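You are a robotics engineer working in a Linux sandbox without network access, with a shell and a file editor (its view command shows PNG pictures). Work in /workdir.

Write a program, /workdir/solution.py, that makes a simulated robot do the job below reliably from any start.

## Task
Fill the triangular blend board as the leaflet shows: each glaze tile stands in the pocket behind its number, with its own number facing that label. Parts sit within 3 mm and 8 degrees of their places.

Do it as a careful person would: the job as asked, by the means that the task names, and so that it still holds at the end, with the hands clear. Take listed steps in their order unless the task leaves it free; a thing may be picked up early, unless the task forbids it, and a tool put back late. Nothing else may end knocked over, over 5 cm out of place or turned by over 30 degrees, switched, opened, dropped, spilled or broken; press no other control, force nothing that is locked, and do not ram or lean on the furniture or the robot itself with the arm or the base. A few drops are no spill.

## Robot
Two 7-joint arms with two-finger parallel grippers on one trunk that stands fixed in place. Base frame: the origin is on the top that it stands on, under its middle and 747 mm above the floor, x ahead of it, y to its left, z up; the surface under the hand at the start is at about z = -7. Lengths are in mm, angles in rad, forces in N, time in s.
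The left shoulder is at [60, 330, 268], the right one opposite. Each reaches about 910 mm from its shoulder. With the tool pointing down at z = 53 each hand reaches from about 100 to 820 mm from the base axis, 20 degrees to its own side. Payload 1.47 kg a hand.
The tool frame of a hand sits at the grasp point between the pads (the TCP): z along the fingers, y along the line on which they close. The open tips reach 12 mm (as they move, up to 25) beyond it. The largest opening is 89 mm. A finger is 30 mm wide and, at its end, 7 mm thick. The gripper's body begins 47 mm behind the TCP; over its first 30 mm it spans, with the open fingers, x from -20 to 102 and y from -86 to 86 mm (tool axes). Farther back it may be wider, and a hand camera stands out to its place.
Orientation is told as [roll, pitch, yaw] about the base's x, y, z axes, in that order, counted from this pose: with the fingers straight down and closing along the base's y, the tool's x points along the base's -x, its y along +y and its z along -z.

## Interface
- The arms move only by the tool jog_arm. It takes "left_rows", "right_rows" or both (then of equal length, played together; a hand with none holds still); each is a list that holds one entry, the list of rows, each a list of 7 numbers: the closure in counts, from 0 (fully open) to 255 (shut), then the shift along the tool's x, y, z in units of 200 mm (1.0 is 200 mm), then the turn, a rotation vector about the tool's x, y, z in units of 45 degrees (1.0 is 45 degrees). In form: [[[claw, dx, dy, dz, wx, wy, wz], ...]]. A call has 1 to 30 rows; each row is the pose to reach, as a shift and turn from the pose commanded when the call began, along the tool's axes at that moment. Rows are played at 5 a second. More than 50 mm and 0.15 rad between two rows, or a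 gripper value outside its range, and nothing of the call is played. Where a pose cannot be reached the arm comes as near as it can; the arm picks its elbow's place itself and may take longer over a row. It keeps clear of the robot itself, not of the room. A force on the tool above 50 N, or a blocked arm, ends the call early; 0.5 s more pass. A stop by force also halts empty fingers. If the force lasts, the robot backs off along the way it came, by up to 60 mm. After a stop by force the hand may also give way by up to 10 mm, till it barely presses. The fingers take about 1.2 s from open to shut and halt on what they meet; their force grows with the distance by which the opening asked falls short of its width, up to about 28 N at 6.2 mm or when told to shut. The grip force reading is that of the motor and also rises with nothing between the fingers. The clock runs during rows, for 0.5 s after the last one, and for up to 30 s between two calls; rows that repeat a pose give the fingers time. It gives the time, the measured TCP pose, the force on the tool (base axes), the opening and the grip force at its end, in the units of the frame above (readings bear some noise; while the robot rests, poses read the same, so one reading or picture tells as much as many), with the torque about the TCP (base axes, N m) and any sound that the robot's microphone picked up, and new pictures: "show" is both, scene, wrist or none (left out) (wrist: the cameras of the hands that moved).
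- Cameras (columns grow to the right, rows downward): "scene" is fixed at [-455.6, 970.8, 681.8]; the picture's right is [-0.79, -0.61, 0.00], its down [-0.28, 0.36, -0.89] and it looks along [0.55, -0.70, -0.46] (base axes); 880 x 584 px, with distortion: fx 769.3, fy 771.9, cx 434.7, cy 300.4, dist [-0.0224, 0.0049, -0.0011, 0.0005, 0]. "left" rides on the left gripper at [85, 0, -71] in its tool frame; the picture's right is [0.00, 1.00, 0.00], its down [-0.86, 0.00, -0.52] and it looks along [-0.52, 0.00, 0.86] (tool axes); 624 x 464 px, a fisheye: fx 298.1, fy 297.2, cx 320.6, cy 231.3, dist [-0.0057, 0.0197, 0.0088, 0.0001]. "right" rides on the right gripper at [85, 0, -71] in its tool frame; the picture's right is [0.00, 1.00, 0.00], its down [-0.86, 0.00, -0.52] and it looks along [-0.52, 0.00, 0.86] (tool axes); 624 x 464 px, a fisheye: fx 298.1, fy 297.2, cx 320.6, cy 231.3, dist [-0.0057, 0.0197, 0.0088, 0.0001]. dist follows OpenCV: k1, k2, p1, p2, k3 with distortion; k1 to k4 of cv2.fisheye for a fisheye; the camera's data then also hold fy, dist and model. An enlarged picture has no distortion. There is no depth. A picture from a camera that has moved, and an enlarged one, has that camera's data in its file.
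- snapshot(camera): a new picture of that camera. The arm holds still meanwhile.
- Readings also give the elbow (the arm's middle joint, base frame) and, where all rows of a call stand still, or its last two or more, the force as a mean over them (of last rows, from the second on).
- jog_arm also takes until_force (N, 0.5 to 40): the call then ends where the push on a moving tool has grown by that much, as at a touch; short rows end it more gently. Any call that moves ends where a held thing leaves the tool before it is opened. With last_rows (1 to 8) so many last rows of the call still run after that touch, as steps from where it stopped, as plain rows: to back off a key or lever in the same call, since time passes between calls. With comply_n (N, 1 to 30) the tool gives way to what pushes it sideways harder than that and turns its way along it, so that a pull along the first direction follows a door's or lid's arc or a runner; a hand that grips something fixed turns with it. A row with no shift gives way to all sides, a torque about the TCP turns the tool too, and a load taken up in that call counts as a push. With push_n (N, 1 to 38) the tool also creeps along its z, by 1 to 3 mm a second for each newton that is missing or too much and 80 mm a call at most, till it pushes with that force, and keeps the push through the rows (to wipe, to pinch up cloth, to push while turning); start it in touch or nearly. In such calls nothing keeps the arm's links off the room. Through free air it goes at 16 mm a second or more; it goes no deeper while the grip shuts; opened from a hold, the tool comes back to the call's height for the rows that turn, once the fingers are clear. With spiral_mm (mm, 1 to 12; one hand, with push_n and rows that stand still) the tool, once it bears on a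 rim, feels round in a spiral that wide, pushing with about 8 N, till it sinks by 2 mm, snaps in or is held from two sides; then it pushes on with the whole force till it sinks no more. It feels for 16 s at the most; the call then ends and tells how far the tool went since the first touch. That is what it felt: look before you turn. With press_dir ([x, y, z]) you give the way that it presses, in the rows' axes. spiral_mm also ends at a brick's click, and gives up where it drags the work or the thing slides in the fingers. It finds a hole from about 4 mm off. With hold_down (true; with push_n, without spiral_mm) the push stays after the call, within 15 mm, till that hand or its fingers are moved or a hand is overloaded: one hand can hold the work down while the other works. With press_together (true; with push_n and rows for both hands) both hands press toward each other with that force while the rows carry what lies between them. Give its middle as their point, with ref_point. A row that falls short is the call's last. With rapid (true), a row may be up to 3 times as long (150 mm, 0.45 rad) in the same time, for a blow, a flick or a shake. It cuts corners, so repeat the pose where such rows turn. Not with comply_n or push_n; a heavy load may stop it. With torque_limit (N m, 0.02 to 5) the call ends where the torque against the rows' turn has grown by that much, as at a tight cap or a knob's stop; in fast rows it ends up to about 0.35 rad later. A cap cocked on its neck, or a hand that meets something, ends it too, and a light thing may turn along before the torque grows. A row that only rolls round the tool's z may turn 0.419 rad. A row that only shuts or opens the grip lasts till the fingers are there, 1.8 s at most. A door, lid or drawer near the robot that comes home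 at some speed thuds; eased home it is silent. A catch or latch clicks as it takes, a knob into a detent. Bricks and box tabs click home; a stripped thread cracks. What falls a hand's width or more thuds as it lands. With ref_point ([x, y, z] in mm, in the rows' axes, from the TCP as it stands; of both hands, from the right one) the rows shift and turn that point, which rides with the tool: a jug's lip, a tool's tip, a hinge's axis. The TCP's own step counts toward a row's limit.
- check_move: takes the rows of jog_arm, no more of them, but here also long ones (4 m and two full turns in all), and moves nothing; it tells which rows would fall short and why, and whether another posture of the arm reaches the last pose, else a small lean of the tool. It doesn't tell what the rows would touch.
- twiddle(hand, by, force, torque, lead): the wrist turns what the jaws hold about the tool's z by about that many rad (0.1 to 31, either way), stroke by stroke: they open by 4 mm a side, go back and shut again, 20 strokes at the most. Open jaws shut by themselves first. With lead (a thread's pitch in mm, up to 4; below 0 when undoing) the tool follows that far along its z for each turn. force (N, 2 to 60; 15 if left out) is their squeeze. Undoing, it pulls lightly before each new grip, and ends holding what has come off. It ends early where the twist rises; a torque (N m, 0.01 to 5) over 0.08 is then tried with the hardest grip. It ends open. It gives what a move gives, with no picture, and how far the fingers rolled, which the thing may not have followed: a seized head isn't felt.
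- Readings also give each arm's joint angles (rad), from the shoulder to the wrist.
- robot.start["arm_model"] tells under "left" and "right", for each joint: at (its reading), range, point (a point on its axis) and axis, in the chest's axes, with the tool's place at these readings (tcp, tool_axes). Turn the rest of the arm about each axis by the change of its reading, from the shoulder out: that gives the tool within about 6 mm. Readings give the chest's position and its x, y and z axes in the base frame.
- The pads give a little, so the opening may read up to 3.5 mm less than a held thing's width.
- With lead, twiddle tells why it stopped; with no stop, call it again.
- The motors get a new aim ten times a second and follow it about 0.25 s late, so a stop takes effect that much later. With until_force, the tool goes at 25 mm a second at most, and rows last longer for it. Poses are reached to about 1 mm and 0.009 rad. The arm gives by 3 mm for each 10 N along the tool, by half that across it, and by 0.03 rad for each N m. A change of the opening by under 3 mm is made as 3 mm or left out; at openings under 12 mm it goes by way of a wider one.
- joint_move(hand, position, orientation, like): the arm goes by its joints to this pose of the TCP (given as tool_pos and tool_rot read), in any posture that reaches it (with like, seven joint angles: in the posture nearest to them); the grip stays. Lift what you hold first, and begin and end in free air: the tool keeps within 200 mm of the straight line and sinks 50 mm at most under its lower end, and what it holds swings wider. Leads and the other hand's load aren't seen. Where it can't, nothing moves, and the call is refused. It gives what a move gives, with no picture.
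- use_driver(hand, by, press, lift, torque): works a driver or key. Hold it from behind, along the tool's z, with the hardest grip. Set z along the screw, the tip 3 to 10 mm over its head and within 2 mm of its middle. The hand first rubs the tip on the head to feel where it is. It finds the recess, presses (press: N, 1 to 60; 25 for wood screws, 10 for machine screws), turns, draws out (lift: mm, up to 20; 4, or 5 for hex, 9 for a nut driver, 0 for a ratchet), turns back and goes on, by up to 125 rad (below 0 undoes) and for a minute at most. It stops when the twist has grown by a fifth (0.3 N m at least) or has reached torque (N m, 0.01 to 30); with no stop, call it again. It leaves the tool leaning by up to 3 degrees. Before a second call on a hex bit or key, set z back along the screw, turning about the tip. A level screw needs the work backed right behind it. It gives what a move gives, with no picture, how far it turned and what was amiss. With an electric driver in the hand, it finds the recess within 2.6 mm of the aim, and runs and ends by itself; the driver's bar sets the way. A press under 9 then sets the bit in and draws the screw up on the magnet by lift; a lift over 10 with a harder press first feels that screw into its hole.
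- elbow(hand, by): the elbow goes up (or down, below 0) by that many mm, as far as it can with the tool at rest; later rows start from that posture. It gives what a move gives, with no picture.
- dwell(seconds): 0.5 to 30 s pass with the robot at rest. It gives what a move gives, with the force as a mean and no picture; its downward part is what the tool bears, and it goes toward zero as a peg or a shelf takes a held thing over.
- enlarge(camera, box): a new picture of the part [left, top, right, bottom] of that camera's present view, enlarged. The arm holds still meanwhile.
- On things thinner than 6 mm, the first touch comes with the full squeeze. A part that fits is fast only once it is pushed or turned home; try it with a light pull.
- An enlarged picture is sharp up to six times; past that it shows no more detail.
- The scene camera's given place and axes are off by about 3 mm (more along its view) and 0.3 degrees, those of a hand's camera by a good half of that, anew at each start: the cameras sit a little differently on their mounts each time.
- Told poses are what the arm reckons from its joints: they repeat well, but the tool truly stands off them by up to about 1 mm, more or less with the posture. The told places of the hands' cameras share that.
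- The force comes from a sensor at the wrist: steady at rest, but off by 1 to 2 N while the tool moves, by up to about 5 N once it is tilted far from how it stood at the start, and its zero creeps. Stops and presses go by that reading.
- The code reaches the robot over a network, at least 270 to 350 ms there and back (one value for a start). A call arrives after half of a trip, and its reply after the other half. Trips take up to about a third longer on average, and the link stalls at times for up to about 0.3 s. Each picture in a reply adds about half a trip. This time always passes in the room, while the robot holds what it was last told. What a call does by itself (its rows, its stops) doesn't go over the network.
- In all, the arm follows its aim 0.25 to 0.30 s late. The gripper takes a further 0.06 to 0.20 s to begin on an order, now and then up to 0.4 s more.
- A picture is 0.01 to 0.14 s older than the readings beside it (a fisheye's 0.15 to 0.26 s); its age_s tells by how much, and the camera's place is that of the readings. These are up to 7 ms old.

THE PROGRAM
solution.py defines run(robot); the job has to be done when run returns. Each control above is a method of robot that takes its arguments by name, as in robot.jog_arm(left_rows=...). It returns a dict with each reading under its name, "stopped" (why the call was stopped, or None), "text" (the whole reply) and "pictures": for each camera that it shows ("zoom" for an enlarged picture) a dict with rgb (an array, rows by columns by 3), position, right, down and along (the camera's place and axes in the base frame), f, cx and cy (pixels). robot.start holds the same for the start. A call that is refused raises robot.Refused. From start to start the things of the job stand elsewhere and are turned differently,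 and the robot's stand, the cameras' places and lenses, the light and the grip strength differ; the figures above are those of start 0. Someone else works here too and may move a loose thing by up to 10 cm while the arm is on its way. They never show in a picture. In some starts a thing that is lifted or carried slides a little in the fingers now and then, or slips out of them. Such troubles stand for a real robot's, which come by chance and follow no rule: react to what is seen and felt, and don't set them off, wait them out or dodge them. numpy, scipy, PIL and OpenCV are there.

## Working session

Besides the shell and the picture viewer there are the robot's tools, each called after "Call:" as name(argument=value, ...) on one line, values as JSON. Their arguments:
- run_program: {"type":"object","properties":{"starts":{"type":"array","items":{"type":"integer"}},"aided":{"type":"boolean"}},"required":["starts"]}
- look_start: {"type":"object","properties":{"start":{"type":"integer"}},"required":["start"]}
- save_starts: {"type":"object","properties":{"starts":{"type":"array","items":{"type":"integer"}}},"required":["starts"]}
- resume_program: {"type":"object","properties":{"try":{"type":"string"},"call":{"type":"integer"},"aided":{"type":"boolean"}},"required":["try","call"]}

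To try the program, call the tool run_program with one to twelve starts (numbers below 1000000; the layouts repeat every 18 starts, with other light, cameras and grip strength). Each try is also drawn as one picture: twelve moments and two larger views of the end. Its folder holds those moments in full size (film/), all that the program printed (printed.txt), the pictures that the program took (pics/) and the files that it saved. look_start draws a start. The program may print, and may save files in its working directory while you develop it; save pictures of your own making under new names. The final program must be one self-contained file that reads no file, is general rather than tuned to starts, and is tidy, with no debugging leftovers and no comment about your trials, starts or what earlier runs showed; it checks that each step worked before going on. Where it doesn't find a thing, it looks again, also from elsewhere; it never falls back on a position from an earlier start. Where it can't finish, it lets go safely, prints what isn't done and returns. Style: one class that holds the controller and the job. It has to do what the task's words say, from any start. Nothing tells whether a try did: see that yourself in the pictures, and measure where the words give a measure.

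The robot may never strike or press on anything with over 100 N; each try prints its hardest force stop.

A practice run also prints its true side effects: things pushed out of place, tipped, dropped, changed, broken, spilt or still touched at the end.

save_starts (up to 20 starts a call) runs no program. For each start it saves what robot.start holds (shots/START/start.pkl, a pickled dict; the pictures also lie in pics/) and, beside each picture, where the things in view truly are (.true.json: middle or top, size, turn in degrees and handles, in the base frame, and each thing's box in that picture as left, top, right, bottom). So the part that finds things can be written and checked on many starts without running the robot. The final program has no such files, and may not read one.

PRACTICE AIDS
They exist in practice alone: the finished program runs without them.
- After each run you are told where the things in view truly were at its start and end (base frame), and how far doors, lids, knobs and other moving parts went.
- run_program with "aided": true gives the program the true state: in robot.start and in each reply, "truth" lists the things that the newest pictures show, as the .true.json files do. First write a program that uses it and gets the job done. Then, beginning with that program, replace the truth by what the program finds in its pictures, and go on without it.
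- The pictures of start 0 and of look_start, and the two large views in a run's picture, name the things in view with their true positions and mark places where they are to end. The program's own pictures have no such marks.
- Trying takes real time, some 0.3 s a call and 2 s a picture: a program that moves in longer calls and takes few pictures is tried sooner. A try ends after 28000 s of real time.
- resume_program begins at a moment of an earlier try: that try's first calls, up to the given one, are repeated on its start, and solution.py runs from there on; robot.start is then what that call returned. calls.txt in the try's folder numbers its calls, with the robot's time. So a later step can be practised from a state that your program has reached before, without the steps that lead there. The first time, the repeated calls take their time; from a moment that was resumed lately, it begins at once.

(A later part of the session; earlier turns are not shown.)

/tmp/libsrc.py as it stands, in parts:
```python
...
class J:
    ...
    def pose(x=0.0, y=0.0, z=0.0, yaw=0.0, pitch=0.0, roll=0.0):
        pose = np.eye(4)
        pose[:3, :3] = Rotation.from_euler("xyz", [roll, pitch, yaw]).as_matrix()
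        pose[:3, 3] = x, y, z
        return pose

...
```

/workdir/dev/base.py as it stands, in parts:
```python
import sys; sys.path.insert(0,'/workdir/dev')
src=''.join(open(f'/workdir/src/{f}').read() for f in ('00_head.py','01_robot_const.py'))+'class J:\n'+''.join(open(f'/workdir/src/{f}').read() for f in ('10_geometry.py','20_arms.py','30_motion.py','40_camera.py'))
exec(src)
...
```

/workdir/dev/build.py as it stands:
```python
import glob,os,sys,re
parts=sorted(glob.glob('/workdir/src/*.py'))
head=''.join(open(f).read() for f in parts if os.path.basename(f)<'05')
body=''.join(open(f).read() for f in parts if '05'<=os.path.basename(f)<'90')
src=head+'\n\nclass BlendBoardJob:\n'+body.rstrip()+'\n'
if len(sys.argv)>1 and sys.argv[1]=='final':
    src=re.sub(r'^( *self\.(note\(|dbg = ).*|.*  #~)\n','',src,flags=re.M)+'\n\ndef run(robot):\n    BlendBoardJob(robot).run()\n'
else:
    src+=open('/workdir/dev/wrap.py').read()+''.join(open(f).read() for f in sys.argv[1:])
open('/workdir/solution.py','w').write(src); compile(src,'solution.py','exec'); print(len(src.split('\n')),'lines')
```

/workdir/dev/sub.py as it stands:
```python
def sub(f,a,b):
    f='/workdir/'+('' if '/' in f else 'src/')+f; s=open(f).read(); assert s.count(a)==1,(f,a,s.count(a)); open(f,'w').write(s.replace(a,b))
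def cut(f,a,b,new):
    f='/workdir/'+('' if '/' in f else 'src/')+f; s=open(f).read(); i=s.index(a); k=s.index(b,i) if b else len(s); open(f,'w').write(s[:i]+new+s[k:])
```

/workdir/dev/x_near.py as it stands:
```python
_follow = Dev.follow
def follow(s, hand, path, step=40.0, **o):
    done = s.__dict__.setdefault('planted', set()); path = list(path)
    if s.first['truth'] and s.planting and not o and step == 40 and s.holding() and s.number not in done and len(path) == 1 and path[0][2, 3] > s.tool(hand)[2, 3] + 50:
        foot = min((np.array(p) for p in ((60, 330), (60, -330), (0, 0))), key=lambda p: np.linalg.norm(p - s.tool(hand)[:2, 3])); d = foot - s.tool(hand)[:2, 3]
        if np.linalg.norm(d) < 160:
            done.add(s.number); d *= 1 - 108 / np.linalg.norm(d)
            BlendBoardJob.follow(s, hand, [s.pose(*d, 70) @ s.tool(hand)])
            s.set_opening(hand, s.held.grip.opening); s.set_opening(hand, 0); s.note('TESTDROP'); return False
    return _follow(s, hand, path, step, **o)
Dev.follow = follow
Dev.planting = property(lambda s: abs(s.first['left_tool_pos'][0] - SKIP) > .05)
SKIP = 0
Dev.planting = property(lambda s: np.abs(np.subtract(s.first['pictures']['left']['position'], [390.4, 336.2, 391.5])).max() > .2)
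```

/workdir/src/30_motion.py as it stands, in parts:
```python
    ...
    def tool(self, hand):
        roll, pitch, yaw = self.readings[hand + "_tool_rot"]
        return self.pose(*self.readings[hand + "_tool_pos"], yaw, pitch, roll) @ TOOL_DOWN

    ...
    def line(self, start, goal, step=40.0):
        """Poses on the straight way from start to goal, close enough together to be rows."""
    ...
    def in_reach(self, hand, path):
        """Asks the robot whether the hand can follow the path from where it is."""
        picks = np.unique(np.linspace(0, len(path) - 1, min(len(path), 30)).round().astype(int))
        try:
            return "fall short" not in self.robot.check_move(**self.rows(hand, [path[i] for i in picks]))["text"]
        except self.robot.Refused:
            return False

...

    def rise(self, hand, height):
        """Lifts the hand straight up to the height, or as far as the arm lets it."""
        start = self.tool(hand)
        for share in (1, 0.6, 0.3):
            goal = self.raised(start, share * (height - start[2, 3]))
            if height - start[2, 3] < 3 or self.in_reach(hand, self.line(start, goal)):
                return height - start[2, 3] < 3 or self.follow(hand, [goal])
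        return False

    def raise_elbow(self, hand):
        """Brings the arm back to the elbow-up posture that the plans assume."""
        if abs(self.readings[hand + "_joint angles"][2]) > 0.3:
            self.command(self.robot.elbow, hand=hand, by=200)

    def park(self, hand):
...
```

```bash
cd /workdir && grep -v "  view" runs/024_start5/log.txt | awk '/plan 2/{p=1} p' | head -9 | cut -c1-220; echo; grep -v "  view" runs/024_start11/log.txt | awk '/plan 7/{p=1} p' | head -12 | cut -c1-220; echo;  grep -v "  view" runs/024_start101/log.txt | awk '/plan 2/{p=1} p' | head -16 | cut -c1-200;  grep -v "  view" runs/024_start101/log.txt | grep -A9 -B3 "^\[280" | cut -c1-200; for s in 3 9 13 15 17 11; do echo == $s; grep -c SHORT runs/024_start$s/log.txt; grep "stray" runs/024_start$s/log.txt | sed 's/stray.*TRUE//' | cut -c1-150; done
```

```text
[117 t245] plan 2 2 True left 0 -1 0.0 [ 186.2  -260.23    0.21] 1.0
[118 t245] SHORT left hand would fall short: row 11 (row 11: the arm would meet the robot's body; short by 9.0 mm and 0.017 rad; another posture of the arm reaches the last pose)
[119 t245] SHORT left hand would fall short: row 8, 9, 10, 11, 12, 13, 15, 16 (row 8: the arm would meet the other arm; short by 3.0 mm and 0.105 rad; another posture of the arm reaches the last pose)
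[120 t245] SHORT left hand would fall short: row 13, 14, 15, 16, 17, 18, 19, 20 (row 13: the arm would meet the other arm; short by 3.0 mm and 0.07 rad; another posture of the arm reaches the last pose)
[120 t245] detour left [ 186.2  -260.23  100.28]
[128 t259] pregrasp 0.96 [ 0.12 -0.73 -0.03]
[131 t266] grasp 12.0 12.32 [-0.1, -0.2, 0.3] [ 0.71  0.35 -0.05]
[135 t271] TESTDROP
[136 t271] SHORT left hand would fall short: row 1, 2, 3, 4, 5, 6, 7, 8 (row 1: the arm would meet the other arm; short by 28.0 mm and 0.0 rad; another posture of the arm reaches the last pose)

[440 t827] plan 7 7 True right 0 -1 0.0 [176.24 227.38  -8.54] 1.0
[441 t827] SHORT right hand would fall short: row 4, 5, 6, 7, 8, 9, 10, 11, 12, 13, 14, 15, 16, 17, 18, 19, 20, 21, 22, 23, 24, 25, 26 (row 4: the arm would meet the other arm; short by 0.0 mm and 0.052 rad; another post
[442 t827] SHORT right hand would fall short: row 5, 6, 7, 8, 9, 10, 11, 12, 13, 14, 15, 16, 17, 18, 19, 20, 21, 22, 23, 24, 25, 26 (row 5: the arm would meet the other arm; short by 0.0 mm and 0.105 rad; another posture
[443 t827] SHORT right hand would fall short: row 4, 6, 7, 8, 9, 10, 11, 12, 13, 14, 15, 16, 17, 18, 19, 20, 21, 22, 23, 24, 25, 26, 27, 28, 29, 30 (row 4: the arm would meet the other arm; short by 18.0 mm and 0.052 rad
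[443 t827] detour right [176.24 227.38  91.45]
[444 t827] SHORT right hand would fall short: row 5, 6 (row 5: the arm would meet the other arm; short by 21.0 mm and 0.0 rad; another posture of the arm reaches the last pose)
[452 t842] pregrasp 1.0 [-0.53 -0.36 -0.02]
[455 t849] grasp 12.0 12.3 [-0.3, -0.7, 0.9] [-0.01  0.13 -0.74]
[459 t854] TESTDROP
[459 t854] DROPPED [153.8 247.1  87. ]
[459 t854] SEARCH [153.7  247.1   35.74]
[460 t854] SHORT right hand would fall short: row 1, 2, 3, 4, 5 (row 1: the arm would meet the other arm; short by 26.0 mm and 0.0 rad; another posture of the arm reaches the last pose)

[117 t258] plan 2 2 True right 0 -1 0.75 [ 179.35 -291.51   -7.87] 1.0
[118 t258] SHORT right hand would fall short: row 29, 30 (row 29: the arm would meet the robot's body; short by 7.0 mm and 0.035 rad; no clear posture reaches the last pose from here; it does with the
[119 t258] SHORT right hand would fall short: row 28, 29, 30 (row 28: the arm would meet the robot's body; short by 7.0 mm and 0.017 rad; no clear posture reaches the last pose from here; it does with
[120 t258] SHORT right hand would fall short: row 28, 29, 30 (row 28: the arm would meet the robot's body; short by 32.0 mm and 0.0 rad; no clear posture reaches the last pose from here; it does with 
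[120 t258] detour right [ 178.11 -286.2    89.98]
[127 t274] SHORT right hand would fall short: row 4, 5 (row 4: the arm would meet the robot's body; short by 10.0 mm and 0.0 rad; no clear posture reaches the last pose from here; it does with the too
[127 t274] plan 2 2 True right 0 1 -0.75 [ 179.35 -291.51   -7.87] 1.0
[132 t286] SHORT right hand would fall short: row 4, 5 (row 4: the arm would meet the robot's body; short by 9.0 mm and 0.0 rad; no clear posture reaches the last pose from here; it does with the tool
[132 t286] plan 2 2 False right 1 1 -0.45 [ 179.35 -291.51   -7.87] 1.0 [150.    51.03  -7.87]
[137 t294] pregrasp 0.97 [ 0.25 -0.25 -0.07]
[140 t301] grasp 30.4 31.0 [0.2, 0.2, 0.6] [ 0.2  -1.16  0.15]
[147 t313] plan 2 2 True left 0 -1 0.15 [150.    51.03  -7.87] 1.0
[158 t336] pregrasp 0.95 [-0.2  -0.08 -0.02]
[161 t343] grasp 12.0 12.3 [-0.3, 0.1, 0.2] [ 0.32 -0.55 -0.17]
[167 t350] aim 1.0 [-0.21 -0.28 -0.33] TRUE [ 0.8 -0.5 -0.8] 0
[169 t352] aim 1.0 [-0.45 -0.36  0.01] TRUE [ 0.6 -0.5 -0.6] 0
[275 t532] verify 0.94 [-0.04  0.06 -0.  ] TRUE [0.1, 0.5, 1.0, -1, 0]
[279 t544] read 0.92 7 [0.99 0.68] 
[279 t544] plan 7 7 True right 0 -1 0.0 [176.87 227.14  -7.87] 1.0
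[280 t544] SHORT right hand would fall short: row 5, 6, 7, 8, 9, 10, 11, 12, 13, 14, 15, 16, 17, 18, 19, 20, 21, 22, 23, 24, 25, 26 (row 5: the arm would meet the other arm; short by 1.0 mm and 0.279 
[281 t544] SHORT right hand would fall short: row 5, 6, 7, 8, 9, 10, 11, 12, 13, 14, 15, 16, 17, 18, 19, 20, 21, 22, 23, 24, 25 (row 5: the arm would meet the other arm; short by 0.0 mm and 0.087 rad;
[282 t544] SHORT right hand would fall short: row 6, 7, 8, 9, 10, 11, 12, 13, 14, 15, 16, 17, 18, 19, 20, 21, 22, 23, 24, 25, 26, 27, 28, 29, 30 (row 6: the arm would meet the other arm; short by 1.0 
[282 t544] detour right [176.87 227.14  92.13]
[283 t544] SHORT right hand would fall short: row 5, 6 (row 5: the arm would meet the other arm; short by 13.0 mm and 0.0 rad; another posture of the arm reaches the last pose)
[291 t560] pregrasp 0.93 [-0.47 -0.8  -0.01]
[294 t567] grasp 12.0 12.3 [0.2, 0.2, 0.2] [-0.23 -0.17 -0.42]
[299 t571] aim 1.0 [-0.08  0.01 -2.75] TRUE [-0.1 -0.1 -3.7] 1
[301 t574] aim 1.0 [-0.21  0.26 -2.85] TRUE [ 0.8  0.  -3.6] 0
[303 t579] down [-0.29 -0.21 -0.16]
== 3
11
[231 t417]  [('t5', [144.0, 454.0, 1.0], 97)]
[335 t633]  [('t7', [126.0, 249.0, 22.0], 0)]
[494 t891]  [('t12', [101.0, 419.0, 22.0], 0)]
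[554 t990]  [('t12', [151.0, 448.0, 7.0], 91)]
[656 t1197]  [('t14', [223.0, -326.0, 1.0], 97)]
== 9
33
[228 t438]  [('t5', [171.0, 312.0, 13.0], 91)]
[308 t592]  [('t6', [429.0, -93.0, 7.0], 97)]
[427 t783]  [('t7', [124.0, 183.0, 13.0], 91)]
[473 t882]  [('t7', [121.0, 87.0, 7.0], 97)]
== 13
17
[264 t496]  [('t7', [97.0, -46.0, 21.0], 0)]
[456 t857]  [('t12', [52.0, 93.0, 21.0], 0)]
[553 t1059]  [('t14', [73.0, -436.0, 21.0], 0)]
== 15
7
[173 t342]  [('t3', [309.0, 171.0, 23.0], 56)]
[274 t521]  [('t5', [158.0, 292.0, 27.0], 0)]
[517 t954]  [('t12', [144.0, 394.0, 27.0], 0)]
[620 t1142]  [('t14', [209.0, -301.0, 6.0], 97)]
== 17
18
[209 t418]  [('t4', [157.0, -287.0, 23.0], 0)]
[309 t589]  [('t5', [165.0, 299.0, 23.0], 0)]
== 11
144
[159 t311]  [('t2', [133.0, -253.0, 7.0], 91)]
[283 t516]  [('t5', [199.0, 358.0, 0.0], 97)]
[384 t715]  [('t6', [384.0, -105.0, 7.0], 91)]
```

```bash
cd /workdir && cat > /tmp/e.py <<'EOF'
import sys; sys.path.insert(0,'/workdir/dev')
from sub import sub,cut
cut('30_motion.py','    def rise(self','    def raise_elbow','''    def rise(self, hand, height):
        """Lifts the hand straight up to the height, or as far as the arm lets it. Where the robot itself is in the
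        way at once, it goes at a slant, away from the nearer shoulder."""
        start = self.tool(hand)
        if height - start[2, 3] < 3:
            return True
        away = min((start[:2, 3] - arm.shoulder[:2] for arm in self.arms.values()), key=np.linalg.norm)
        for share, aside in ((1, 0), (0.6, 0), (0.3, 0), (0.3, 50), (0.1, 50)):
            goal = self.pose(*aside * away / np.linalg.norm(away), share * (height - start[2, 3])) @ start
            if self.in_reach(hand, self.line(start, goal)):
                return self.follow(hand, [goal])
        return False

''')
EOF
python3 /tmp/e.py; sed -i 's/s.pose(\*d, 70)/s.pose(*d, 95)/' dev/x_near.py; grep -n "self.rise" src/*; python3 dev/build.py dev/x_near.py
```

```text
src/30_motion.py:110:                self.rise(hand, HIGH_UP)
src/30_motion.py:138:        self.rise(hand, self.safe_height())
src/80_job.py:44:            self.rise(hand, HIGH_UP)
src/80_job.py:218:        return self.rise(hand, self.safe_height()) and self.holding()
src/80_job.py:370:            self.rise(self.working, self.safe_height() + 60)
1679 lines
```

Call:
run_program(starts=[5,11,3,10,1,15,7,12], aided=true)

```text
start 5: the program ran to its end; ended at 1777 s after 947 calls; force stops 0; side effects: none; picture: runs/025_start5/film.png
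truly, at the start (base frame, mm): number one tile middle [276.0, 281.0, 29.0], turned 19.0 degrees; number two tile middle [186.0, -259.0, 29.0], turned 75.0 degrees; number three tile middle [354.0, 265.0, 29.0], turned -68.0 degrees; number four tile middle [108.0, -135.0, 29.0], turned -52.0 degrees; number five tile middle [319.0, 416.0, 30.0], turned -86.0 degrees; number six tile middle [397.0, -156.0, 30.0], turned -80.0 degrees; number seven tile middle [184.0, 283.0, 29.0], turned -90.0 degrees; number eight tile middle [433.0, 362.0, 29.0], turned 12.0 degrees; number nine tile middle [368.0, 333.0, 29.0], turned -92.0 degrees; number ten tile middle [317.0, -236.0, 29.0], turned -47.0 degrees; number eleven tile middle [522.0, -175.0, 30.0], turned -86.0 degrees; number twelve tile middle [150.0, 403.0, 29.0], turned -123.0 degrees; number thirteen tile middle [213.0, 429.0, 29.0], turned -116.0 degrees; number fourteen tile middle [252.0, -175.0, 29.0], turned 39.0 degrees; number fifteen tile middle [342.0, -150.0, 30.0], turned -105.0 degrees; leaflet middle [619.0, 139.0, 125.0], turned -91.0 degrees
truly, at the end (base frame, mm): number one tile middle [450.0, 72.0, 51.0], turned -85.0 degrees; number two tile middle [397.0, 98.0, 51.0], turned -86.0 degrees; number three tile middle [401.0, 40.0, 51.0], turned -86.0 degrees; number four tile middle [344.0, 123.0, 52.0], turned -85.0 degrees; number five tile middle [348.0, 65.0, 52.0], turned -85.0 degrees; number six tile middle [353.0, 7.0, 52.0], turned -86.0 degrees; number seven tile middle [290.0, 148.0, 51.0], turned -86.0 degrees; number eight tile middle [294.0, 91.0, 51.0], turned -86.0 degrees; number nine tile middle [300.0, 32.0, 51.0], turned -86.0 degrees; number ten tile middle [304.0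, -26.0, 51.0], turned -86.0 degrees; number eleven tile middle [238.0, 174.0, 52.0], turned -86.0 degrees; number twelve tile middle [242.0, 115.0, 51.0], turned -85.0 degrees; number thirteen tile middle [246.0, 58.0, 51.0], turned -86.0 degrees; number fourteen tile middle [251.0, -1.0, 52.0], turned -86.0 degrees; number fifteen tile middle [255.0, -58.0, 52.0], turned -86.0 degrees; blend board middle [345.0, 65.0, 14.0], turned -86.0 degrees
A tile has slipped out of the fingers.
A tile has slipped out of the fingers.
A tile has slipped out of the fingers.
A tile has slipped out of the fingers.
A tile has slipped out of the fingers.
A tile has slipped out of the fingers.
All tiles are in their pockets.

start 11: the program ran to its end; ended at 2190 s after 1112 calls; force stops 0; side effects: none; picture: runs/025_start11/film.png
truly, at the start (base frame, mm): number one tile middle [318.0, 266.0, 20.0], turned -96.0 degrees; number two tile middle [179.0, -292.0, 20.0], turned -77.0 degrees; number three tile middle [378.0, 287.0, 20.0], turned -74.0 degrees; number four tile middle [213.0, -171.0, 21.0], turned -67.0 degrees; number five tile middle [193.0, 386.0, 21.0], turned -107.0 degrees; number six tile middle [391.0, -169.0, 21.0], turned -53.0 degrees; number seven tile middle [176.0, 227.0, 20.0], turned -84.0 degrees; number eight tile middle [501.0, 315.0, 20.0], turned -75.0 degrees; number nine tile middle [350.0, 340.0, 20.0], turned -134.0 degrees; number ten tile middle [344.0, -238.0, 20.0], turned -122.0 degrees; number eleven tile middle [463.0, -247.0, 21.0], turned -80.0 degrees; number twelve tile middle [139.0, 426.0, 20.0], turned -89.0 degrees; number thirteen tile middle [259.0, 290.0, 20.0], turned -89.0 degrees; number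 fourteen tile middle [292.0, -169.0, 21.0], turned 90.0 degrees; number fifteen tile middle [341.0, -181.0, 21.0], turned -87.0 degrees; blend board middle [378.0, 51.0, 5.0], turned -88.0 degrees
truly, at the end (base frame, mm): number one tile middle [482.0, 55.0, 42.0], turned -88.0 degrees; number two tile middle [431.0, 82.0, 42.0], turned -89.0 degrees; number three tile middle [432.0, 24.0, 42.0], turned -89.0 degrees; number four tile middle [380.0, 110.0, 43.0], turned -89.0 degrees; number five tile middle [381.0, 52.0, 43.0], turned -88.0 degrees; number six tile middle [382.0, -6.0, 43.0], turned -89.0 degrees; number seven tile middle [327.0, 137.0, 42.0], turned -89.0 degrees; number eight tile middle [329.0, 80.0, 42.0], turned -89.0 degrees; number nine tile middle [330.0, 22.0, 42.0], turned -89.0 degrees; number ten tile middle [332.0, -36.0, 42.0], turned -88.0 degrees; number eleven tile middle [276.0, 166.0, 43.0], turned -89.0 degrees; number twelve tile middle [277.0, 108.0, 42.0], turned -89.0 degrees; number thirteen tile middle [279.0, 50.0, 42.0], turned -87.0 degrees; number fourteen tile middle [280.0, -8.0, 43.0], turned -89.0 degrees; number fifteen tile middle [282.0, -66.0, 43.0], turned -89.0 degrees; blend board middle [377.0, 52.0, 5.0], turned -89.0 degrees
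A tile has slipped out of the fingers.
A tile has slipped out of the fingers.
A tile has slipped out of the fingers.
A tile has slipped out of the fingers.
A tile has slipped out of the fingers.
A tile has slipped out of the fingers.
A tile has slipped out of the fingers.
A tile has slipped out of the fingers.
A tile has slipped out of the fingers.
All tiles are in their pockets.

start 3: the program ran to its end; ended at 1481 s after 830 calls; force stops 0; side effects: none; picture: runs/025_start3/film.png
truly, at the start (base frame, mm): number one tile middle [385.0, 306.0, 22.0], turned -77.0 degrees; number two tile middle [350.0, -300.0, 21.0], turned -103.0 degrees; number three tile middle [320.0, 279.0, 22.0], turned -94.0 degrees; number four tile middle [161.0, -178.0, 22.0], turned -71.0 degrees; number five tile middle [165.0, 410.0, 22.0], turned 139.0 degrees; number six tile middle [410.0, -133.0, 22.0], turned -82.0 degrees; number seven tile middle [135.0, 239.0, 22.0], turned -69.0 degrees; number eight tile middle [445.0, 329.0, 21.0], turned -101.0 degrees; number nine tile middle [300.0, 360.0, 21.0], turned -91.0 degrees; number ten tile middle [477.0, -179.0, 21.0], turned -98.0 degrees; number eleven tile middle [430.0, -200.0, 22.0], turned -107.0 degrees; number thirteen tile middle [456.0, 442.0, 22.0], turned -102.0 degrees; number fourteen tile middle [212.0, -289.0, 22.0], turned -42.0 degrees; number fifteen tile middle [338.0, -152.0, 22.0], turned -112.0 degrees; leaflet middle [640.0, -12.0, 122.0], turned -87.0 degrees; blend board middle [366.0, 66.0, 6.0], turned -89.0 degrees
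truly, at the end (base frame, mm): number one tile middle [475.0, 71.0, 45.0], turned -87.0 degrees; number two tile middle [420.0, 99.0, 45.0], turned -88.0 degrees; number three tile middle [422.0, 38.0, 45.0], turned -88.0 degrees; number four tile middle [366.0, 128.0, 45.0], turned -88.0 degrees; number five tile middle [367.0, 67.0, 45.0], turned -88.0 degrees; number six tile middle [369.0, 6.0, 45.0], turned -88.0 degrees; number seven tile middle [311.0, 156.0, 45.0], turned -88.0 degrees; number eight tile middle [314.0, 96.0, 45.0], turned -88.0 degrees; number nine tile middle [316.0, 35.0, 44.0], turned -88.0 degrees; number ten tile middle [316.0, -26.0, 44.0], turned -88.0 degrees; number eleven tile middle [257.0, 186.0, 45.0], turned -88.0 degrees; number twelve tile middle [258.0, 124.0, 45.0], turned -88.0 degrees; number thirteen tile middle [261.0, 63.0, 45.0], turned -88.0 degrees; number fourteen tile middle [263.0, 2.0, 45.0], turned -88.0 degrees; number fifteen tile middle [264.0, -58.0, 45.0], turned -88.0 degrees; blend board middle [364.0, 67.0, 6.0], turned -88.0 degrees
A tile has slipped out of the fingers.
A tile has slipped out of the fingers.
A tile has slipped out of the fingers.
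A tile has slipped out of the fingers.
All tiles are in their pockets.

start 10: the program ran to its end; ended at 1336 s after 713 calls; force stops 0; side effects: none; picture: runs/025_start10/film.png
truly, at the start (base frame, mm): number one tile middle [339.0, 271.0, 26.0], turned -96.0 degrees; number two tile middle [341.0, -401.0, 26.0], turned -67.0 degrees; number three tile middle [480.0, 240.0, 26.0], turned -93.0 degrees; number four tile middle [115.0, -56.0, 26.0], turned -107.0 degrees; number five tile middle [285.0, 285.0, 27.0], turned -108.0 degrees; number six tile middle [485.0, -119.0, 27.0], turned -94.0 degrees; number seven tile middle [146.0, 206.0, 26.0], turned 139.0 degrees; number eight tile middle [399.0, 274.0, 26.0], turned -77.0 degrees; number nine tile middle [360.0, 345.0, 26.0], turned -78.0 degrees; number ten tile middle [315.0, -285.0, 26.0], turned -88.0 degrees; number eleven tile middle [375.0, -227.0, 27.0], turned 121.0 degrees; number twelve tile middle [318.0, 469.0, 26.0], turned -58.0 degrees; number thirteen tile middle [389.0, 439.0, 26.0], turned -69.0 degrees; number fourteen tile middle [108.0, -213.0, 26.0], turned -104.0 degrees; number fifteen tile middle [252.0, -193.0, 27.0], turned -117.0 degrees; leaflet middle [635.0, -1.0, 129.0], turned -89.0 degrees
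truly, at the end (base frame, mm): number one tile middle [465.0, 33.0, 49.0], turned -94.0 degrees; number two tile middle [415.0, 67.0, 49.0], turned -94.0 degrees; number three tile middle [411.0, 7.0, 49.0], turned -94.0 degrees; number four tile middle [366.0, 101.0, 49.0], turned -94.0 degrees; number five tile middle [361.0, 41.0, 49.0], turned -94.0 degrees; number six tile middle [357.0, -18.0, 49.0], turned -94.0 degrees; number seven tile middle [314.0, 133.0, 49.0], turned -94.0 degrees; number eight tile middle [311.0, 74.0, 49.0], turned -94.0 degrees; number nine tile middle [307.0, 15.0, 48.0], turned -94.0 degrees; number ten tile middle [303.0, -45.0, 48.0], turned -94.0 degrees; number eleven tile middle [264.0, 167.0, 49.0], turned -94.0 degrees; number twelve tile middle [260.0, 107.0, 49.0], turned -94.0 degrees; number thirteen tile middle [257.0, 48.0, 49.0], turned -94.0 degrees; number fourteen tile middle [253.0, -12.0, 49.0], turned -94.0 degrees; number fifteen tile middle [248.0, -70.0, 49.0], turned -94.0 degrees; blend board middle [357.0, 41.0, 11.0], turned -94.0 degrees
A tile has slipped out of the fingers.
A tile has slipped out of the fingers.
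A tile has slipped out of the fingers.
All tiles are in their pockets.

start 1: the program ran to its end; ended at 2646 s after 1141 calls; force stops 0; side effects: none; picture: runs/025_start1/film.png
truly, at the start (base frame, mm): number one tile middle [432.0, 444.0, 27.0], turned -93.0 degrees; number three tile middle [513.0, 394.0, 27.0], turned -72.0 degrees; number four tile middle [129.0, 59.0, 28.0], turned -83.0 degrees; number five tile middle [444.0, 564.0, 28.0], turned 51.0 degrees; number six tile middle [336.0, -14.0, 28.0], turned -89.0 degrees; number seven tile middle [174.0, 462.0, 27.0], turned -140.0 degrees; number eight tile middle [528.0, 481.0, 27.0], turned -104.0 degrees; number nine tile middle [375.0, 502.0, 27.0], turned -92.0 degrees; number ten tile middle [356.0, -87.0, 27.0], turned -100.0 degrees; number eleven tile middle [408.0, -32.0, 28.0], turned -69.0 degrees; number twelve tile middle [221.0, 600.0, 27.0], turned -59.0 degrees; number thirteen tile middle [517.0, 550.0, 27.0], turned -117.0 degrees; number fourteen tile middle [280.0, -76.0, 28.0], turned -48.0 degrees; number fifteen tile middle [268.0, 9.0, 28.0], turned -89.0 degrees; leaflet middle [637.0, 102.0, 121.0], turned -94.0 degrees; blend board middle [391.0, 221.0, 12.0], turned -96.0 degrees
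truly, at the end (base frame, mm): number one tile middle [498.0, 209.0, 50.0], turned -97.0 degrees; number two tile middle [93.0, -50.0, 27.0], turned -134.0 degrees; number three tile middle [443.0, 184.0, 50.0], turned -96.0 degrees; number four tile middle [400.0, 279.0, 50.0], turned -96.0 degrees; number five tile middle [394.0, 220.0, 50.0], turned -96.0 degrees; number six tile middle [387.0, 161.0, 50.0], turned -97.0 degrees; number seven tile middle [352.0, 314.0, 50.0], turned -97.0 degrees; number eight tile middle [345.0, 255.0, 50.0], turned -97.0 degrees; number nine tile middle [339.0, 196.0, 50.0], turned -96.0 degrees; number ten tile middle [333.0, 137.0, 50.0], turned -96.0 degrees; number eleven tile middle [303.0, 350.0, 51.0], turned -96.0 degrees; number twelve tile middle [297.0, 290.0, 50.0], turned -96.0 degrees; number thirteen tile middle [290.0, 231.0, 50.0], turned -96.0 degrees; number fourteen tile middle [284.0, 172.0, 50.0], turned -96.0 degrees; number fifteen tile middle [277.0, 113.0, 51.0], turned -96.0 degrees; blend board middle [390.0, 220.0, 12.0], turned -96.0 degrees
A tile has slipped out of the fingers.
A tile has slipped out of the fingers.
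Not done: tiles [2] are not in their pockets.

start 15: the program ran to its end; ended at 1533 s after 943 calls; force stops 0; side effects: none; picture: runs/025_start15/film.png
truly, at the start (base frame, mm): number one tile middle [374.0, 235.0, 27.0], turned -79.0 degrees; number two tile middle [325.0, -327.0, 26.0], turned -162.0 degrees; number three tile middle [324.0, 220.0, 27.0], turned -57.0 degrees; number four tile middle [203.0, -231.0, 27.0], turned -66.0 degrees; number five tile middle [179.0, 284.0, 27.0], turned 79.0 degrees; number six tile middle [476.0, -172.0, 27.0], turned -74.0 degrees; number seven tile middle [181.0, 151.0, 27.0], turned -2.0 degrees; number eight tile middle [491.0, 269.0, 26.0], turned -88.0 degrees; number nine tile middle [249.0, 298.0, 26.0], turned -93.0 degrees; number ten tile middle [428.0, -317.0, 26.0], turned -88.0 degrees; number eleven tile middle [486.0, -237.0, 27.0], turned -77.0 degrees; number twelve tile middle [175.0, 418.0, 27.0], turned -49.0 degrees; number thirteen tile middle [300.0, 371.0, 27.0], turned -92.0 degrees; number fourteen tile middle [202.0, -319.0, 27.0], turned -65.0 degrees; number fifteen tile middle [416.0, -213.0, 27.0], turned -46.0 degrees; blend board middle [391.0, 13.0, 11.0], turned -84.0 degrees
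truly, at the end (base frame, mm): number one tile middle [501.0, 24.0, 50.0], turned -84.0 degrees; number two tile middle [445.0, 49.0, 49.0], turned -84.0 degrees; number three tile middle [450.0, -12.0, 50.0], turned -84.0 degrees; number four tile middle [388.0, 74.0, 50.0], turned -84.0 degrees; number five tile middle [394.0, 14.0, 50.0], turned -84.0 degrees; number six tile middle [401.0, -47.0, 50.0], turned -84.0 degrees; number seven tile middle [332.0, 99.0, 50.0], turned -83.0 degrees; number eight tile middle [338.0, 38.0, 49.0], turned -84.0 degrees; number nine tile middle [345.0, -22.0, 49.0], turned -84.0 degrees; number ten tile middle [351.0, -83.0, 49.0], turned -84.0 degrees; number eleven tile middle [276.0, 123.0, 50.0], turned -84.0 degrees; number twelve tile middle [282.0, 63.0, 50.0], turned -84.0 degrees; number thirteen tile middle [288.0, 2.0, 50.0], turned -84.0 degrees; number fourteen tile middle [144.0, -276.0, 12.0], turned 116.0 degrees; number fifteen tile middle [301.0, -117.0, 50.0], turned -84.0 degrees; blend board middle [391.0, 13.0, 11.0], turned -84.0 degrees
A tile has slipped out of the fingers.
A tile has slipped out of the fingers.
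A tile has slipped out of the fingers.
Not done: tiles [14] are not in their pockets.

start 7: the program ran to its end; ended at 1800 s after 920 calls; force stops 0; side effects: none; picture: runs/025_start7/film.png
truly, at the start (base frame, mm): number one tile middle [389.0, 332.0, 28.0], turned -111.0 degrees; number two tile middle [266.0, -277.0, 28.0], turned 178.0 degrees; number three tile middle [510.0, 268.0, 28.0], turned -83.0 degrees; number four tile middle [104.0, -73.0, 28.0], turned -78.0 degrees; number five tile middle [203.0, 375.0, 28.0], turned -90.0 degrees; number six tile middle [385.0, -108.0, 28.0], turned -93.0 degrees; number seven tile middle [270.0, 360.0, 28.0], turned -62.0 degrees; number eight tile middle [481.0, 355.0, 28.0], turned -94.0 degrees; number nine tile middle [343.0, 387.0, 27.0], turned -30.0 degrees; number ten tile middle [314.0, -218.0, 27.0], turned -100.0 degrees; number eleven tile middle [404.0, -195.0, 28.0], turned -71.0 degrees; number twelve tile middle [174.0, 498.0, 28.0], turned -97.0 degrees; number thirteen tile middle [269.0, 468.0, 28.0], turned -108.0 degrees; number fourteen tile middle [115.0, -152.0, 28.0], turned -79.0 degrees; number fifteen tile middle [309.0, -150.0, 28.0], turned -117.0 degrees; blend board middle [362.0, 88.0, 12.0], turned -96.0 degrees
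truly, at the end (base frame, mm): number one tile middle [472.0, 75.0, 51.0], turned -96.0 degrees; number two tile middle [422.0, 112.0, 51.0], turned -96.0 degrees; number three tile middle [415.0, 52.0, 51.0], turned -98.0 degrees; number four tile middle [372.0, 149.0, 51.0], turned -96.0 degrees; number five tile middle [314.0, -131.0, 28.0], turned -6.0 degrees; number six tile middle [359.0, 27.0, 51.0], turned -96.0 degrees; number seven tile middle [323.0, 184.0, 51.0], turned -96.0 degrees; number eight tile middle [316.0, 124.0, 51.0], turned -97.0 degrees; number nine tile middle [309.0, 64.0, 50.0], turned -96.0 degrees; number ten tile middle [303.0, 3.0, 50.0], turned -96.0 degrees; number eleven tile middle [274.0, 221.0, 51.0], turned -96.0 degrees; number twelve tile middle [267.0, 161.0, 51.0], turned -96.0 degrees; number thirteen tile middle [260.0, 100.0, 51.0], turned -96.0 degrees; number fourteen tile middle [252.0, 40.0, 51.0], turned -97.0 degrees; number fifteen tile middle [246.0, -21.0, 51.0], turned -96.0 degrees; blend board middle [362.0, 88.0, 12.0], turned -96.0 degrees
A tile has slipped out of the fingers.
A tile has slipped out of the fingers.
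Not done: tiles [5] are not in their pockets.

start 12: the program ran to its end; ended at 1560 s after 804 calls; force stops 0; side effects: none; picture: runs/025_start12/film.png
truly, at the start (base frame, mm): number one tile middle [326.0, 285.0, 27.0], turned 100.0 degrees; number two tile middle [203.0, -276.0, 27.0], turned -95.0 degrees; number three tile middle [482.0, 246.0, 27.0], turned -116.0 degrees; number four tile middle [129.0, -119.0, 27.0], turned -111.0 degrees; number five tile middle [226.0, 382.0, 28.0], turned -17.0 degrees; number six tile middle [396.0, -134.0, 28.0], turned -82.0 degrees; number seven tile middle [276.0, 298.0, 27.0], turned -80.0 degrees; number eight tile middle [411.0, 314.0, 27.0], turned -112.0 degrees; number nine tile middle [429.0, 372.0, 27.0], turned -94.0 degrees; number ten tile middle [345.0, -229.0, 27.0], turned -90.0 degrees; number eleven tile middle [477.0, -213.0, 28.0], turned 24.0 degrees; number twelve tile middle [156.0, 433.0, 27.0], turned -113.0 degrees; number thirteen tile middle [382.0, 410.0, 27.0], turned -111.0 degrees; number fourteen tile middle [223.0, -211.0, 27.0], turned -71.0 degrees; number fifteen tile middle [397.0, -197.0, 28.0], turned -106.0 degrees; leaflet middle [646.0, 24.0, 129.0], turned -86.0 degrees
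truly, at the end (base frame, mm): number one tile middle [481.0, 50.0, 49.0], turned -92.0 degrees; number two tile middle [430.0, 81.0, 49.0], turned -91.0 degrees; number three tile middle [429.0, 22.0, 49.0], turned -91.0 degrees; number four tile middle [380.0, 110.0, 50.0], turned -91.0 degrees; number five tile middle [379.0, 52.0, 50.0], turned -92.0 degrees; number six tile middle [377.0, -5.0, 50.0], turned -92.0 degrees; number seven tile middle [329.0, 141.0, 49.0], turned -91.0 degrees; number eight tile middle [328.0, 84.0, 49.0], turned -91.0 degrees; number nine tile middle [326.0, 24.0, 49.0], turned -91.0 degrees; number ten tile middle [324.0, -34.0, 49.0], turned -92.0 degrees; number eleven tile middle [278.0, 171.0, 50.0], turned -91.0 degrees; number twelve tile middle [277.0, 113.0, 49.0], turned -91.0 degrees; number thirteen tile middle [276.0, 56.0, 49.0], turned -91.0 degrees; number fourteen tile middle [274.0, -4.0, 50.0], turned -91.0 degrees; number fifteen tile middle [273.0, -62.0, 50.0], turned -91.0 degrees; blend board middle [375.0, 53.0, 12.0], turned -91.0 degrees
A tile has slipped out of the fingers.
A tile has slipped out of the fingers.
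A tile has slipped out of the fingers.
A tile has slipped out of the fingers.
All tiles are in their pockets.
```

```bash
cd /workdir && F='grep -v "  view\|SHORT\|detour\| aim \| down \|verify\|spiral"'; echo == 7; eval $F runs/025_start7/log.txt | awk '/plan 5/{p=1} /plan 6/{if(p)exit} p' | cut -c1-210 | head -50; echo ...; eval $F runs/025_start7/log.txt | awk '/plan 15/{p=1} p' | cut -c1-210 | tail -24
```

```text
== 7
[256 t535] plan 5 5 True left 0 -1 0.6 [204.01 374.94  -1.53] 1.0
[262 t549] pregrasp 0.94 [-0.77 -0.86 -0.  ]
[265 t556] grasp 12.2 12.87 [-0.6, -0.2, -0.7] [-0.38 -0.87 -0.36]
[268 t558] SOUND ['heard: thud']
[269 t561] TESTDROP
[269 t561] DROPPED [162.5 365.4 145.8]
[269 t561] SEARCH [162.49 361.4   93.26]
[285 t596] stray [([156.0, 308.0, 13.0], 0.88)] TRUE [('t5', [155.0, 308.0, 13.0], 91)]
[285 t596] plan 5 None False left 6 1 -0.75 [164.6  336.67  14.97] -0.05 [425.83 265.81  15.47]
[298 t637] ROOM None [164.6  336.67  14.97]
[298 t637] plan 5 None False left 2 -1 -0.75 [164.6  336.67  14.97] -0.05 [150.    68.05  -1.53]
[309 t648] ROOM None [164.6  336.67  14.97]
[309 t648] plan 5 None False left 2 1 0.75 [164.6  336.67  14.97] -0.05 [450.   248.05  -1.53]
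[320 t659] ROOM None [164.6  336.67  14.97]
[320 t659] plan 5 None False right 2 1 0.9 [164.6  336.67  14.97] -0.05 [150.    68.05  -1.53]
[332 t676] REFUSED joint_move it found no way there; nothing moved
[332 t676] ROOM None [164.6  336.67  14.97]
[332 t676] plan 5 None False right 7 1 -0.45 [164.6  336.67  14.97] -0.05 [137.95  95.52  15.21]
[340 t682] REFUSED joint_move it found no way there; nothing moved
[340 t682] ROOM None [164.6  336.67  14.97]
[340 t682] plan 5 None False right 7 -1 0.9 [164.6  336.67  14.97] -0.05 [137.95  95.52  15.21]
[348 t687] REFUSED joint_move it found no way there; nothing moved
[348 t687] ROOM None [164.6  336.67  14.97]
[348 t687] plan 5 None False left 6 -1 0.75 [164.6  336.67  14.97] -0.05 [425.83 265.81  15.47]
[363 t710] ROOM None [164.6  336.67  14.97]
[363 t710] ROOM None [164.6  336.67  14.97]
[363 t710] ROOM None [164.6  336.67  14.97]
[363 t710] ROOM None [164.6  336.67  14.97]
[363 t710] ROOM None [164.6  336.67  14.97]
[368 t731] read 1.0 12 [0.96 0.83] not it
[377 t749] read 0.76 11 [0.96 0.74] not it
[381 t760] read 0.97 6 [0.98 0.87] not it
[392 t793] read 0.98 8 [0.97 0.86] not it
[395 t797] read 1.0 7 [0.98 0.67] not it
[398 t800] read 0.98 9 [0.98 0.81] not it
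[409 t831] read 0.97 10 [0.96 0.82] not it
[419 t857] read 0.98 13 [0.97 0.84] not it
[425 t875] read 0.81 15 [0.96 0.82] not it
[428 t879] read 1.0 14 [0.94 0.69] not it
[428 t879] NOT DONE 5
...
[749 t1409] ROOM None [164.6  336.67  14.97]
[749 t1409] plan 5 None False left 6 -1 0.75 [164.6  336.67  14.97] -0.05 [417.49 -80.28  15.47]
[764 t1432] ROOM None [164.6  336.67  14.97]
[764 t1432] plan 5 None False right 7 -1 0.9 [164.6  336.67  14.97] -0.05 [407.81 -68.14  15.21]
[777 t1470] grasp 63.2 60.68 [-0.1, 1.0, 0.2] [-0.14  0.08 -0.51]
[779 t1474] NOT DONE 5
[804 t1538] stray [] TRUE [('t5', [155.0, 308.0, 13.0], 91)]
[804 t1538] SEARCH [164.6  336.67  14.97]
[820 t1600] stray [([155.0, 308.0, 15.0], 0.9)] TRUE [('t5', [155.0, 308.0, 13.0], 91)]
[820 t1600] plan 5 None False left 6 1 -0.75 [163.92 336.45  15.73] -0.03 [ 362.53 -103.99   16.47]
[833 t1642] ROOM None [163.92 336.45  15.73]
[833 t1642] plan 5 None False left 2 -1 -0.75 [163.92 336.45  15.73] -0.03 [390.   -91.93  -1.53]
[844 t1653] ROOM None [163.92 336.45  15.73]
[844 t1653] plan 5 None False left 2 1 0.75 [163.92 336.45  15.73] -0.03 [390.   -91.93  -1.53]
[855 t1664] ROOM None [163.92 336.45  15.73]
[855 t1664] plan 5 None False right 2 1 0.9 [163.92 336.45  15.73] -0.03 [390.   -91.93  -1.53]
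[867 t1682] REFUSED joint_move it found no way there; nothing moved
[867 t1682] ROOM None [163.92 336.45  15.73]
[867 t1682] plan 5 None False right 7 1 -0.45 [163.92 336.45  15.73] -0.03 [393.29 -62.11  15.21]
[874 t1699] grasp 62.6 60.68 [-0.3, 0.5, 0.5] [-0.65 -0.13  0.67]
[881 t1712] plan 5 None False right 0 -1 -0.6 [393.29 -62.11  15.21] 0.0 [ 310.   -131.93   -1.53]
[887 t1725] grasp 12.2 12.87 [0.0, 0.5, 0.7] [-0.01 -0.66 -0.17]
[894 t1739] NOT DONE 5
[920 t1800] END cpu 250.22 seated 14 BAD {5: [222.8, -28.5, -22.8, 90, 0]}
```

```bash
cd /workdir && F='grep -v "  view\|SHORT\|detour\| aim \| down \|verify\|spiral"'; echo == 1; eval $F runs/025_start1/log.txt | awk '/plan 2/{p=1} /plan 3/{if(p)exit} p' | cut -c1-210 | head -24; echo == 15;  eval $F runs/025_start15/log.txt | awk '/plan 14/{p=1} /plan 15/{if(p)exit} p' | cut -c1-210 | head -24; grep SHORT runs/025_start15/log.txt | tail -40 | sed 's/.*(row [0-9]*: //' | cut -c1-70 | sort | uniq -c
```

```text
== 1
[110 t233] plan 2 2 True left 0 -1 0.75 [112.38 -57.62  -0.51] 1.0
[115 t240] pregrasp 0.98 [-1.7  -0.15 -0.02]
[118 t246] grasp 12.4 12.63 [0.4, -1.2, -0.3] [0.   0.65 0.25]
[121 t248] SOUND ['heard: thud']
[122 t252] TESTDROP
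[122 t252] DROPPED [ 98.5 -44.7 145.9]
[122 t252] SEARCH [ 94.57 -48.36  94.64]
[139 t285] stray [([93.0, -50.0, 29.0], 1.08), ([93.0, -50.0, 29.0], 1.08)] TRUE [('t2', [93.0, -50.0, 27.0], 0)]
[143 t304] SEARCH [ 92.63 -49.92  -0.51]
[161 t345] stray [([93.0, -50.0, 29.0], 1.06), ([93.0, -50.0, 29.0], 1.06)] TRUE [('t2', [93.0, -50.0, 27.0], 0)]
[165 t365] SEARCH [ 92.75 -49.72  -0.51]
[183 t406] stray [([93.0, -50.0, 29.0], 1.08), ([93.0, -50.0, 29.0], 1.08)] TRUE [('t2', [93.0, -50.0, 27.0], 0)]
[187 t425] SEARCH [ 92.6  -49.74  -0.51]
[205 t466] stray [([93.0, -50.0, 28.0], 1.09), ([93.0, -50.0, 28.0], 1.1)] TRUE [('t2', [93.0, -50.0, 27.0], 0)]
[209 t485] SEARCH [ 92.74 -49.82  -0.51]
[227 t526] stray [([93.0, -50.0, 29.0], 1.06), ([93.0, -50.0, 29.0], 1.06)] TRUE [('t2', [93.0, -50.0, 27.0], 0)]
[231 t546] SEARCH [ 92.79 -49.74  -0.51]
[249 t586] stray [([93.0, -50.0, 28.0], 1.03), ([93.0, -50.0, 28.0], 1.03)] TRUE [('t2', [93.0, -50.0, 27.0], 0)]
[253 t606] SEARCH [ 92.78 -49.87  -0.51]
[271 t647] stray [([93.0, -50.0, 28.0], 1.03), ([93.0, -50.0, 28.0], 1.03)] TRUE [('t2', [93.0, -50.0, 27.0], 0)]
[275 t666] SEARCH [ 92.89 -49.76  -0.51]
[293 t707] stray [([93.0, -50.0, 29.0], 1.1), ([93.0, -50.0, 29.0], 1.1)] TRUE [('t2', [93.0, -50.0, 27.0], 0)]
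[297 t726] SEARCH [ 92.85 -50.01  -0.51]
[315 t767] stray [([93.0, -50.0, 28.0], 1.09), ([93.0, -50.0, 28.0], 1.09)] TRUE [('t2', [93.0, -50.0, 27.0], 0)]
== 15
[552 t1020] plan 14 14 True right 0 -1 -0.6 [ 201.79 -318.48   -2.31] 1.0
[557 t1027] pregrasp 0.88 [ 0.47 -0.54  0.01]
[560 t1034] grasp 12.4 12.87 [-0.2, -0.5, 0.6] [-0.9  -1.11  0.22]
[564 t1039] TESTDROP
[564 t1039] DROPPED [ 168.1 -325.4  144.7]
[564 t1039] SEARCH [ 165.95 -320.75   92.38]
[580 t1071] stray [([144.0, -277.0, 14.0], 1.03), ([144.0, -277.0, 14.0], 1.03)] TRUE [('t14', [144.0, -276.0, 12.0], 91)]
[580 t1071] plan 14 None False right 0 -1 0.75 [ 157.09 -303.74   14.97] -0.03 [ 150.   -126.68   -2.31]
[593 t1092] plan 14 None False right 0 1 -0.75 [ 157.09 -303.74   14.97] -0.03 [170.   -46.68  -2.31]
[604 t1103] plan 14 None False right 2 1 -0.75 [ 157.09 -303.74   14.97] -0.03 [170.   -46.68  -2.31]
[615 t1115] plan 14 None False right 2 -1 0.75 [ 157.09 -303.74   14.97] -0.03 [ 150.   -126.68   -2.31]
[626 t1125] plan 14 None False left 2 -1 0.9 [ 157.09 -303.74   14.97] -0.03 [170.   -46.68  -2.31]
[641 t1147] plan 14 None False left 0 -1 1.05 [ 157.09 -303.74   14.97] -0.03 [170.   -46.68  -2.31]
[649 t1154] REFUSED joint_move it found no way there; nothing moved
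[649 t1154] plan 14 None False left 2 1 -0.75 [ 157.09 -303.74   14.97] -0.03 [170.   -46.68  -2.31]
[657 t1159] REFUSED joint_move it found no way there; nothing moved
[657 t1159] plan 14 None False right 7 -1 -0.6 [ 157.09 -303.74   14.97] -0.03 [125.65  35.79  14.43]
[672 t1179] plan 14 None False left 7 -1 -0.45 [ 157.09 -303.74   14.97] -0.03 [152.47 -22.33  14.43]
[684 t1197] REFUSED joint_move it found no way there; nothing moved
[684 t1197] plan 14 None False left 7 -1 -0.75 [ 157.09 -303.74   14.97] -0.03 [142.65 -34.36  14.43]
[692 t1203] REFUSED joint_move it found no way there; nothing moved
[692 t1203] plan 14 None False left 7 1 0.9 [ 157.09 -303.74   14.97] -0.03 [157.68 -74.03  14.43]
[700 t1208] REFUSED joint_move it found no way there; nothing moved
[700 t1208] ROOM None [ 157.09 -303.74   14.97]
      1 the arm would meet the other arm; short by 10.0 mm and 0.035 rad; no c
      1 the arm would meet the other arm; short by 12.0 mm and 0.035 rad; no c
      2 the arm would meet the other arm; short by 14.0 mm and 0.052 rad; no c
      2 the arm would meet the other arm; short by 14.0 mm and 0.175 rad; no c
      1 the arm would meet the other arm; short by 3.0 mm and 0.017 rad; no cl
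      1 the arm would meet the other arm; short by 4.0 mm and 0.017 rad; no cl
      2 the arm would meet the other arm; short by 6.0 mm and 0.035 rad; no cl
      2 the arm would meet the other arm; short by 7.0 mm and 0.035 rad; no cl
      2 the arm would meet the robot's body; short by 12.0 mm and 0.035 rad; n
      2 the arm would meet the robot's body; short by 13.0 mm and 0.157 rad; n
      2 the arm would meet the robot's body; short by 16.0 mm and 0.07 rad; no
      1 the arm would meet the robot's body; short by 17.0 mm and 0.0 rad; no 
      7 the arm would meet the robot's body; short by 21.0 mm and 0.0 rad; no 
      7 the arm would meet the robot's body; short by 22.0 mm and 0.0 rad; no 
      2 the arm would meet the robot's body; short by 23.0 mm and 0.0 rad; no 
      1 the arm would meet the robot's body; short by 26.0 mm and 0.0 rad; no 
      1 the arm would meet the robot's body; short by 28.0 mm and 0.0 rad; no 
      1 the arm would meet the robot's body; short by 29.0 mm and 0.0 rad; no 
      1 the arm would meet the robot's body; short by 39.0 mm and 0.0 rad; no 
      1 the arm would meet the robot's body; short by 9.0 mm and 0.0 rad; no c
```

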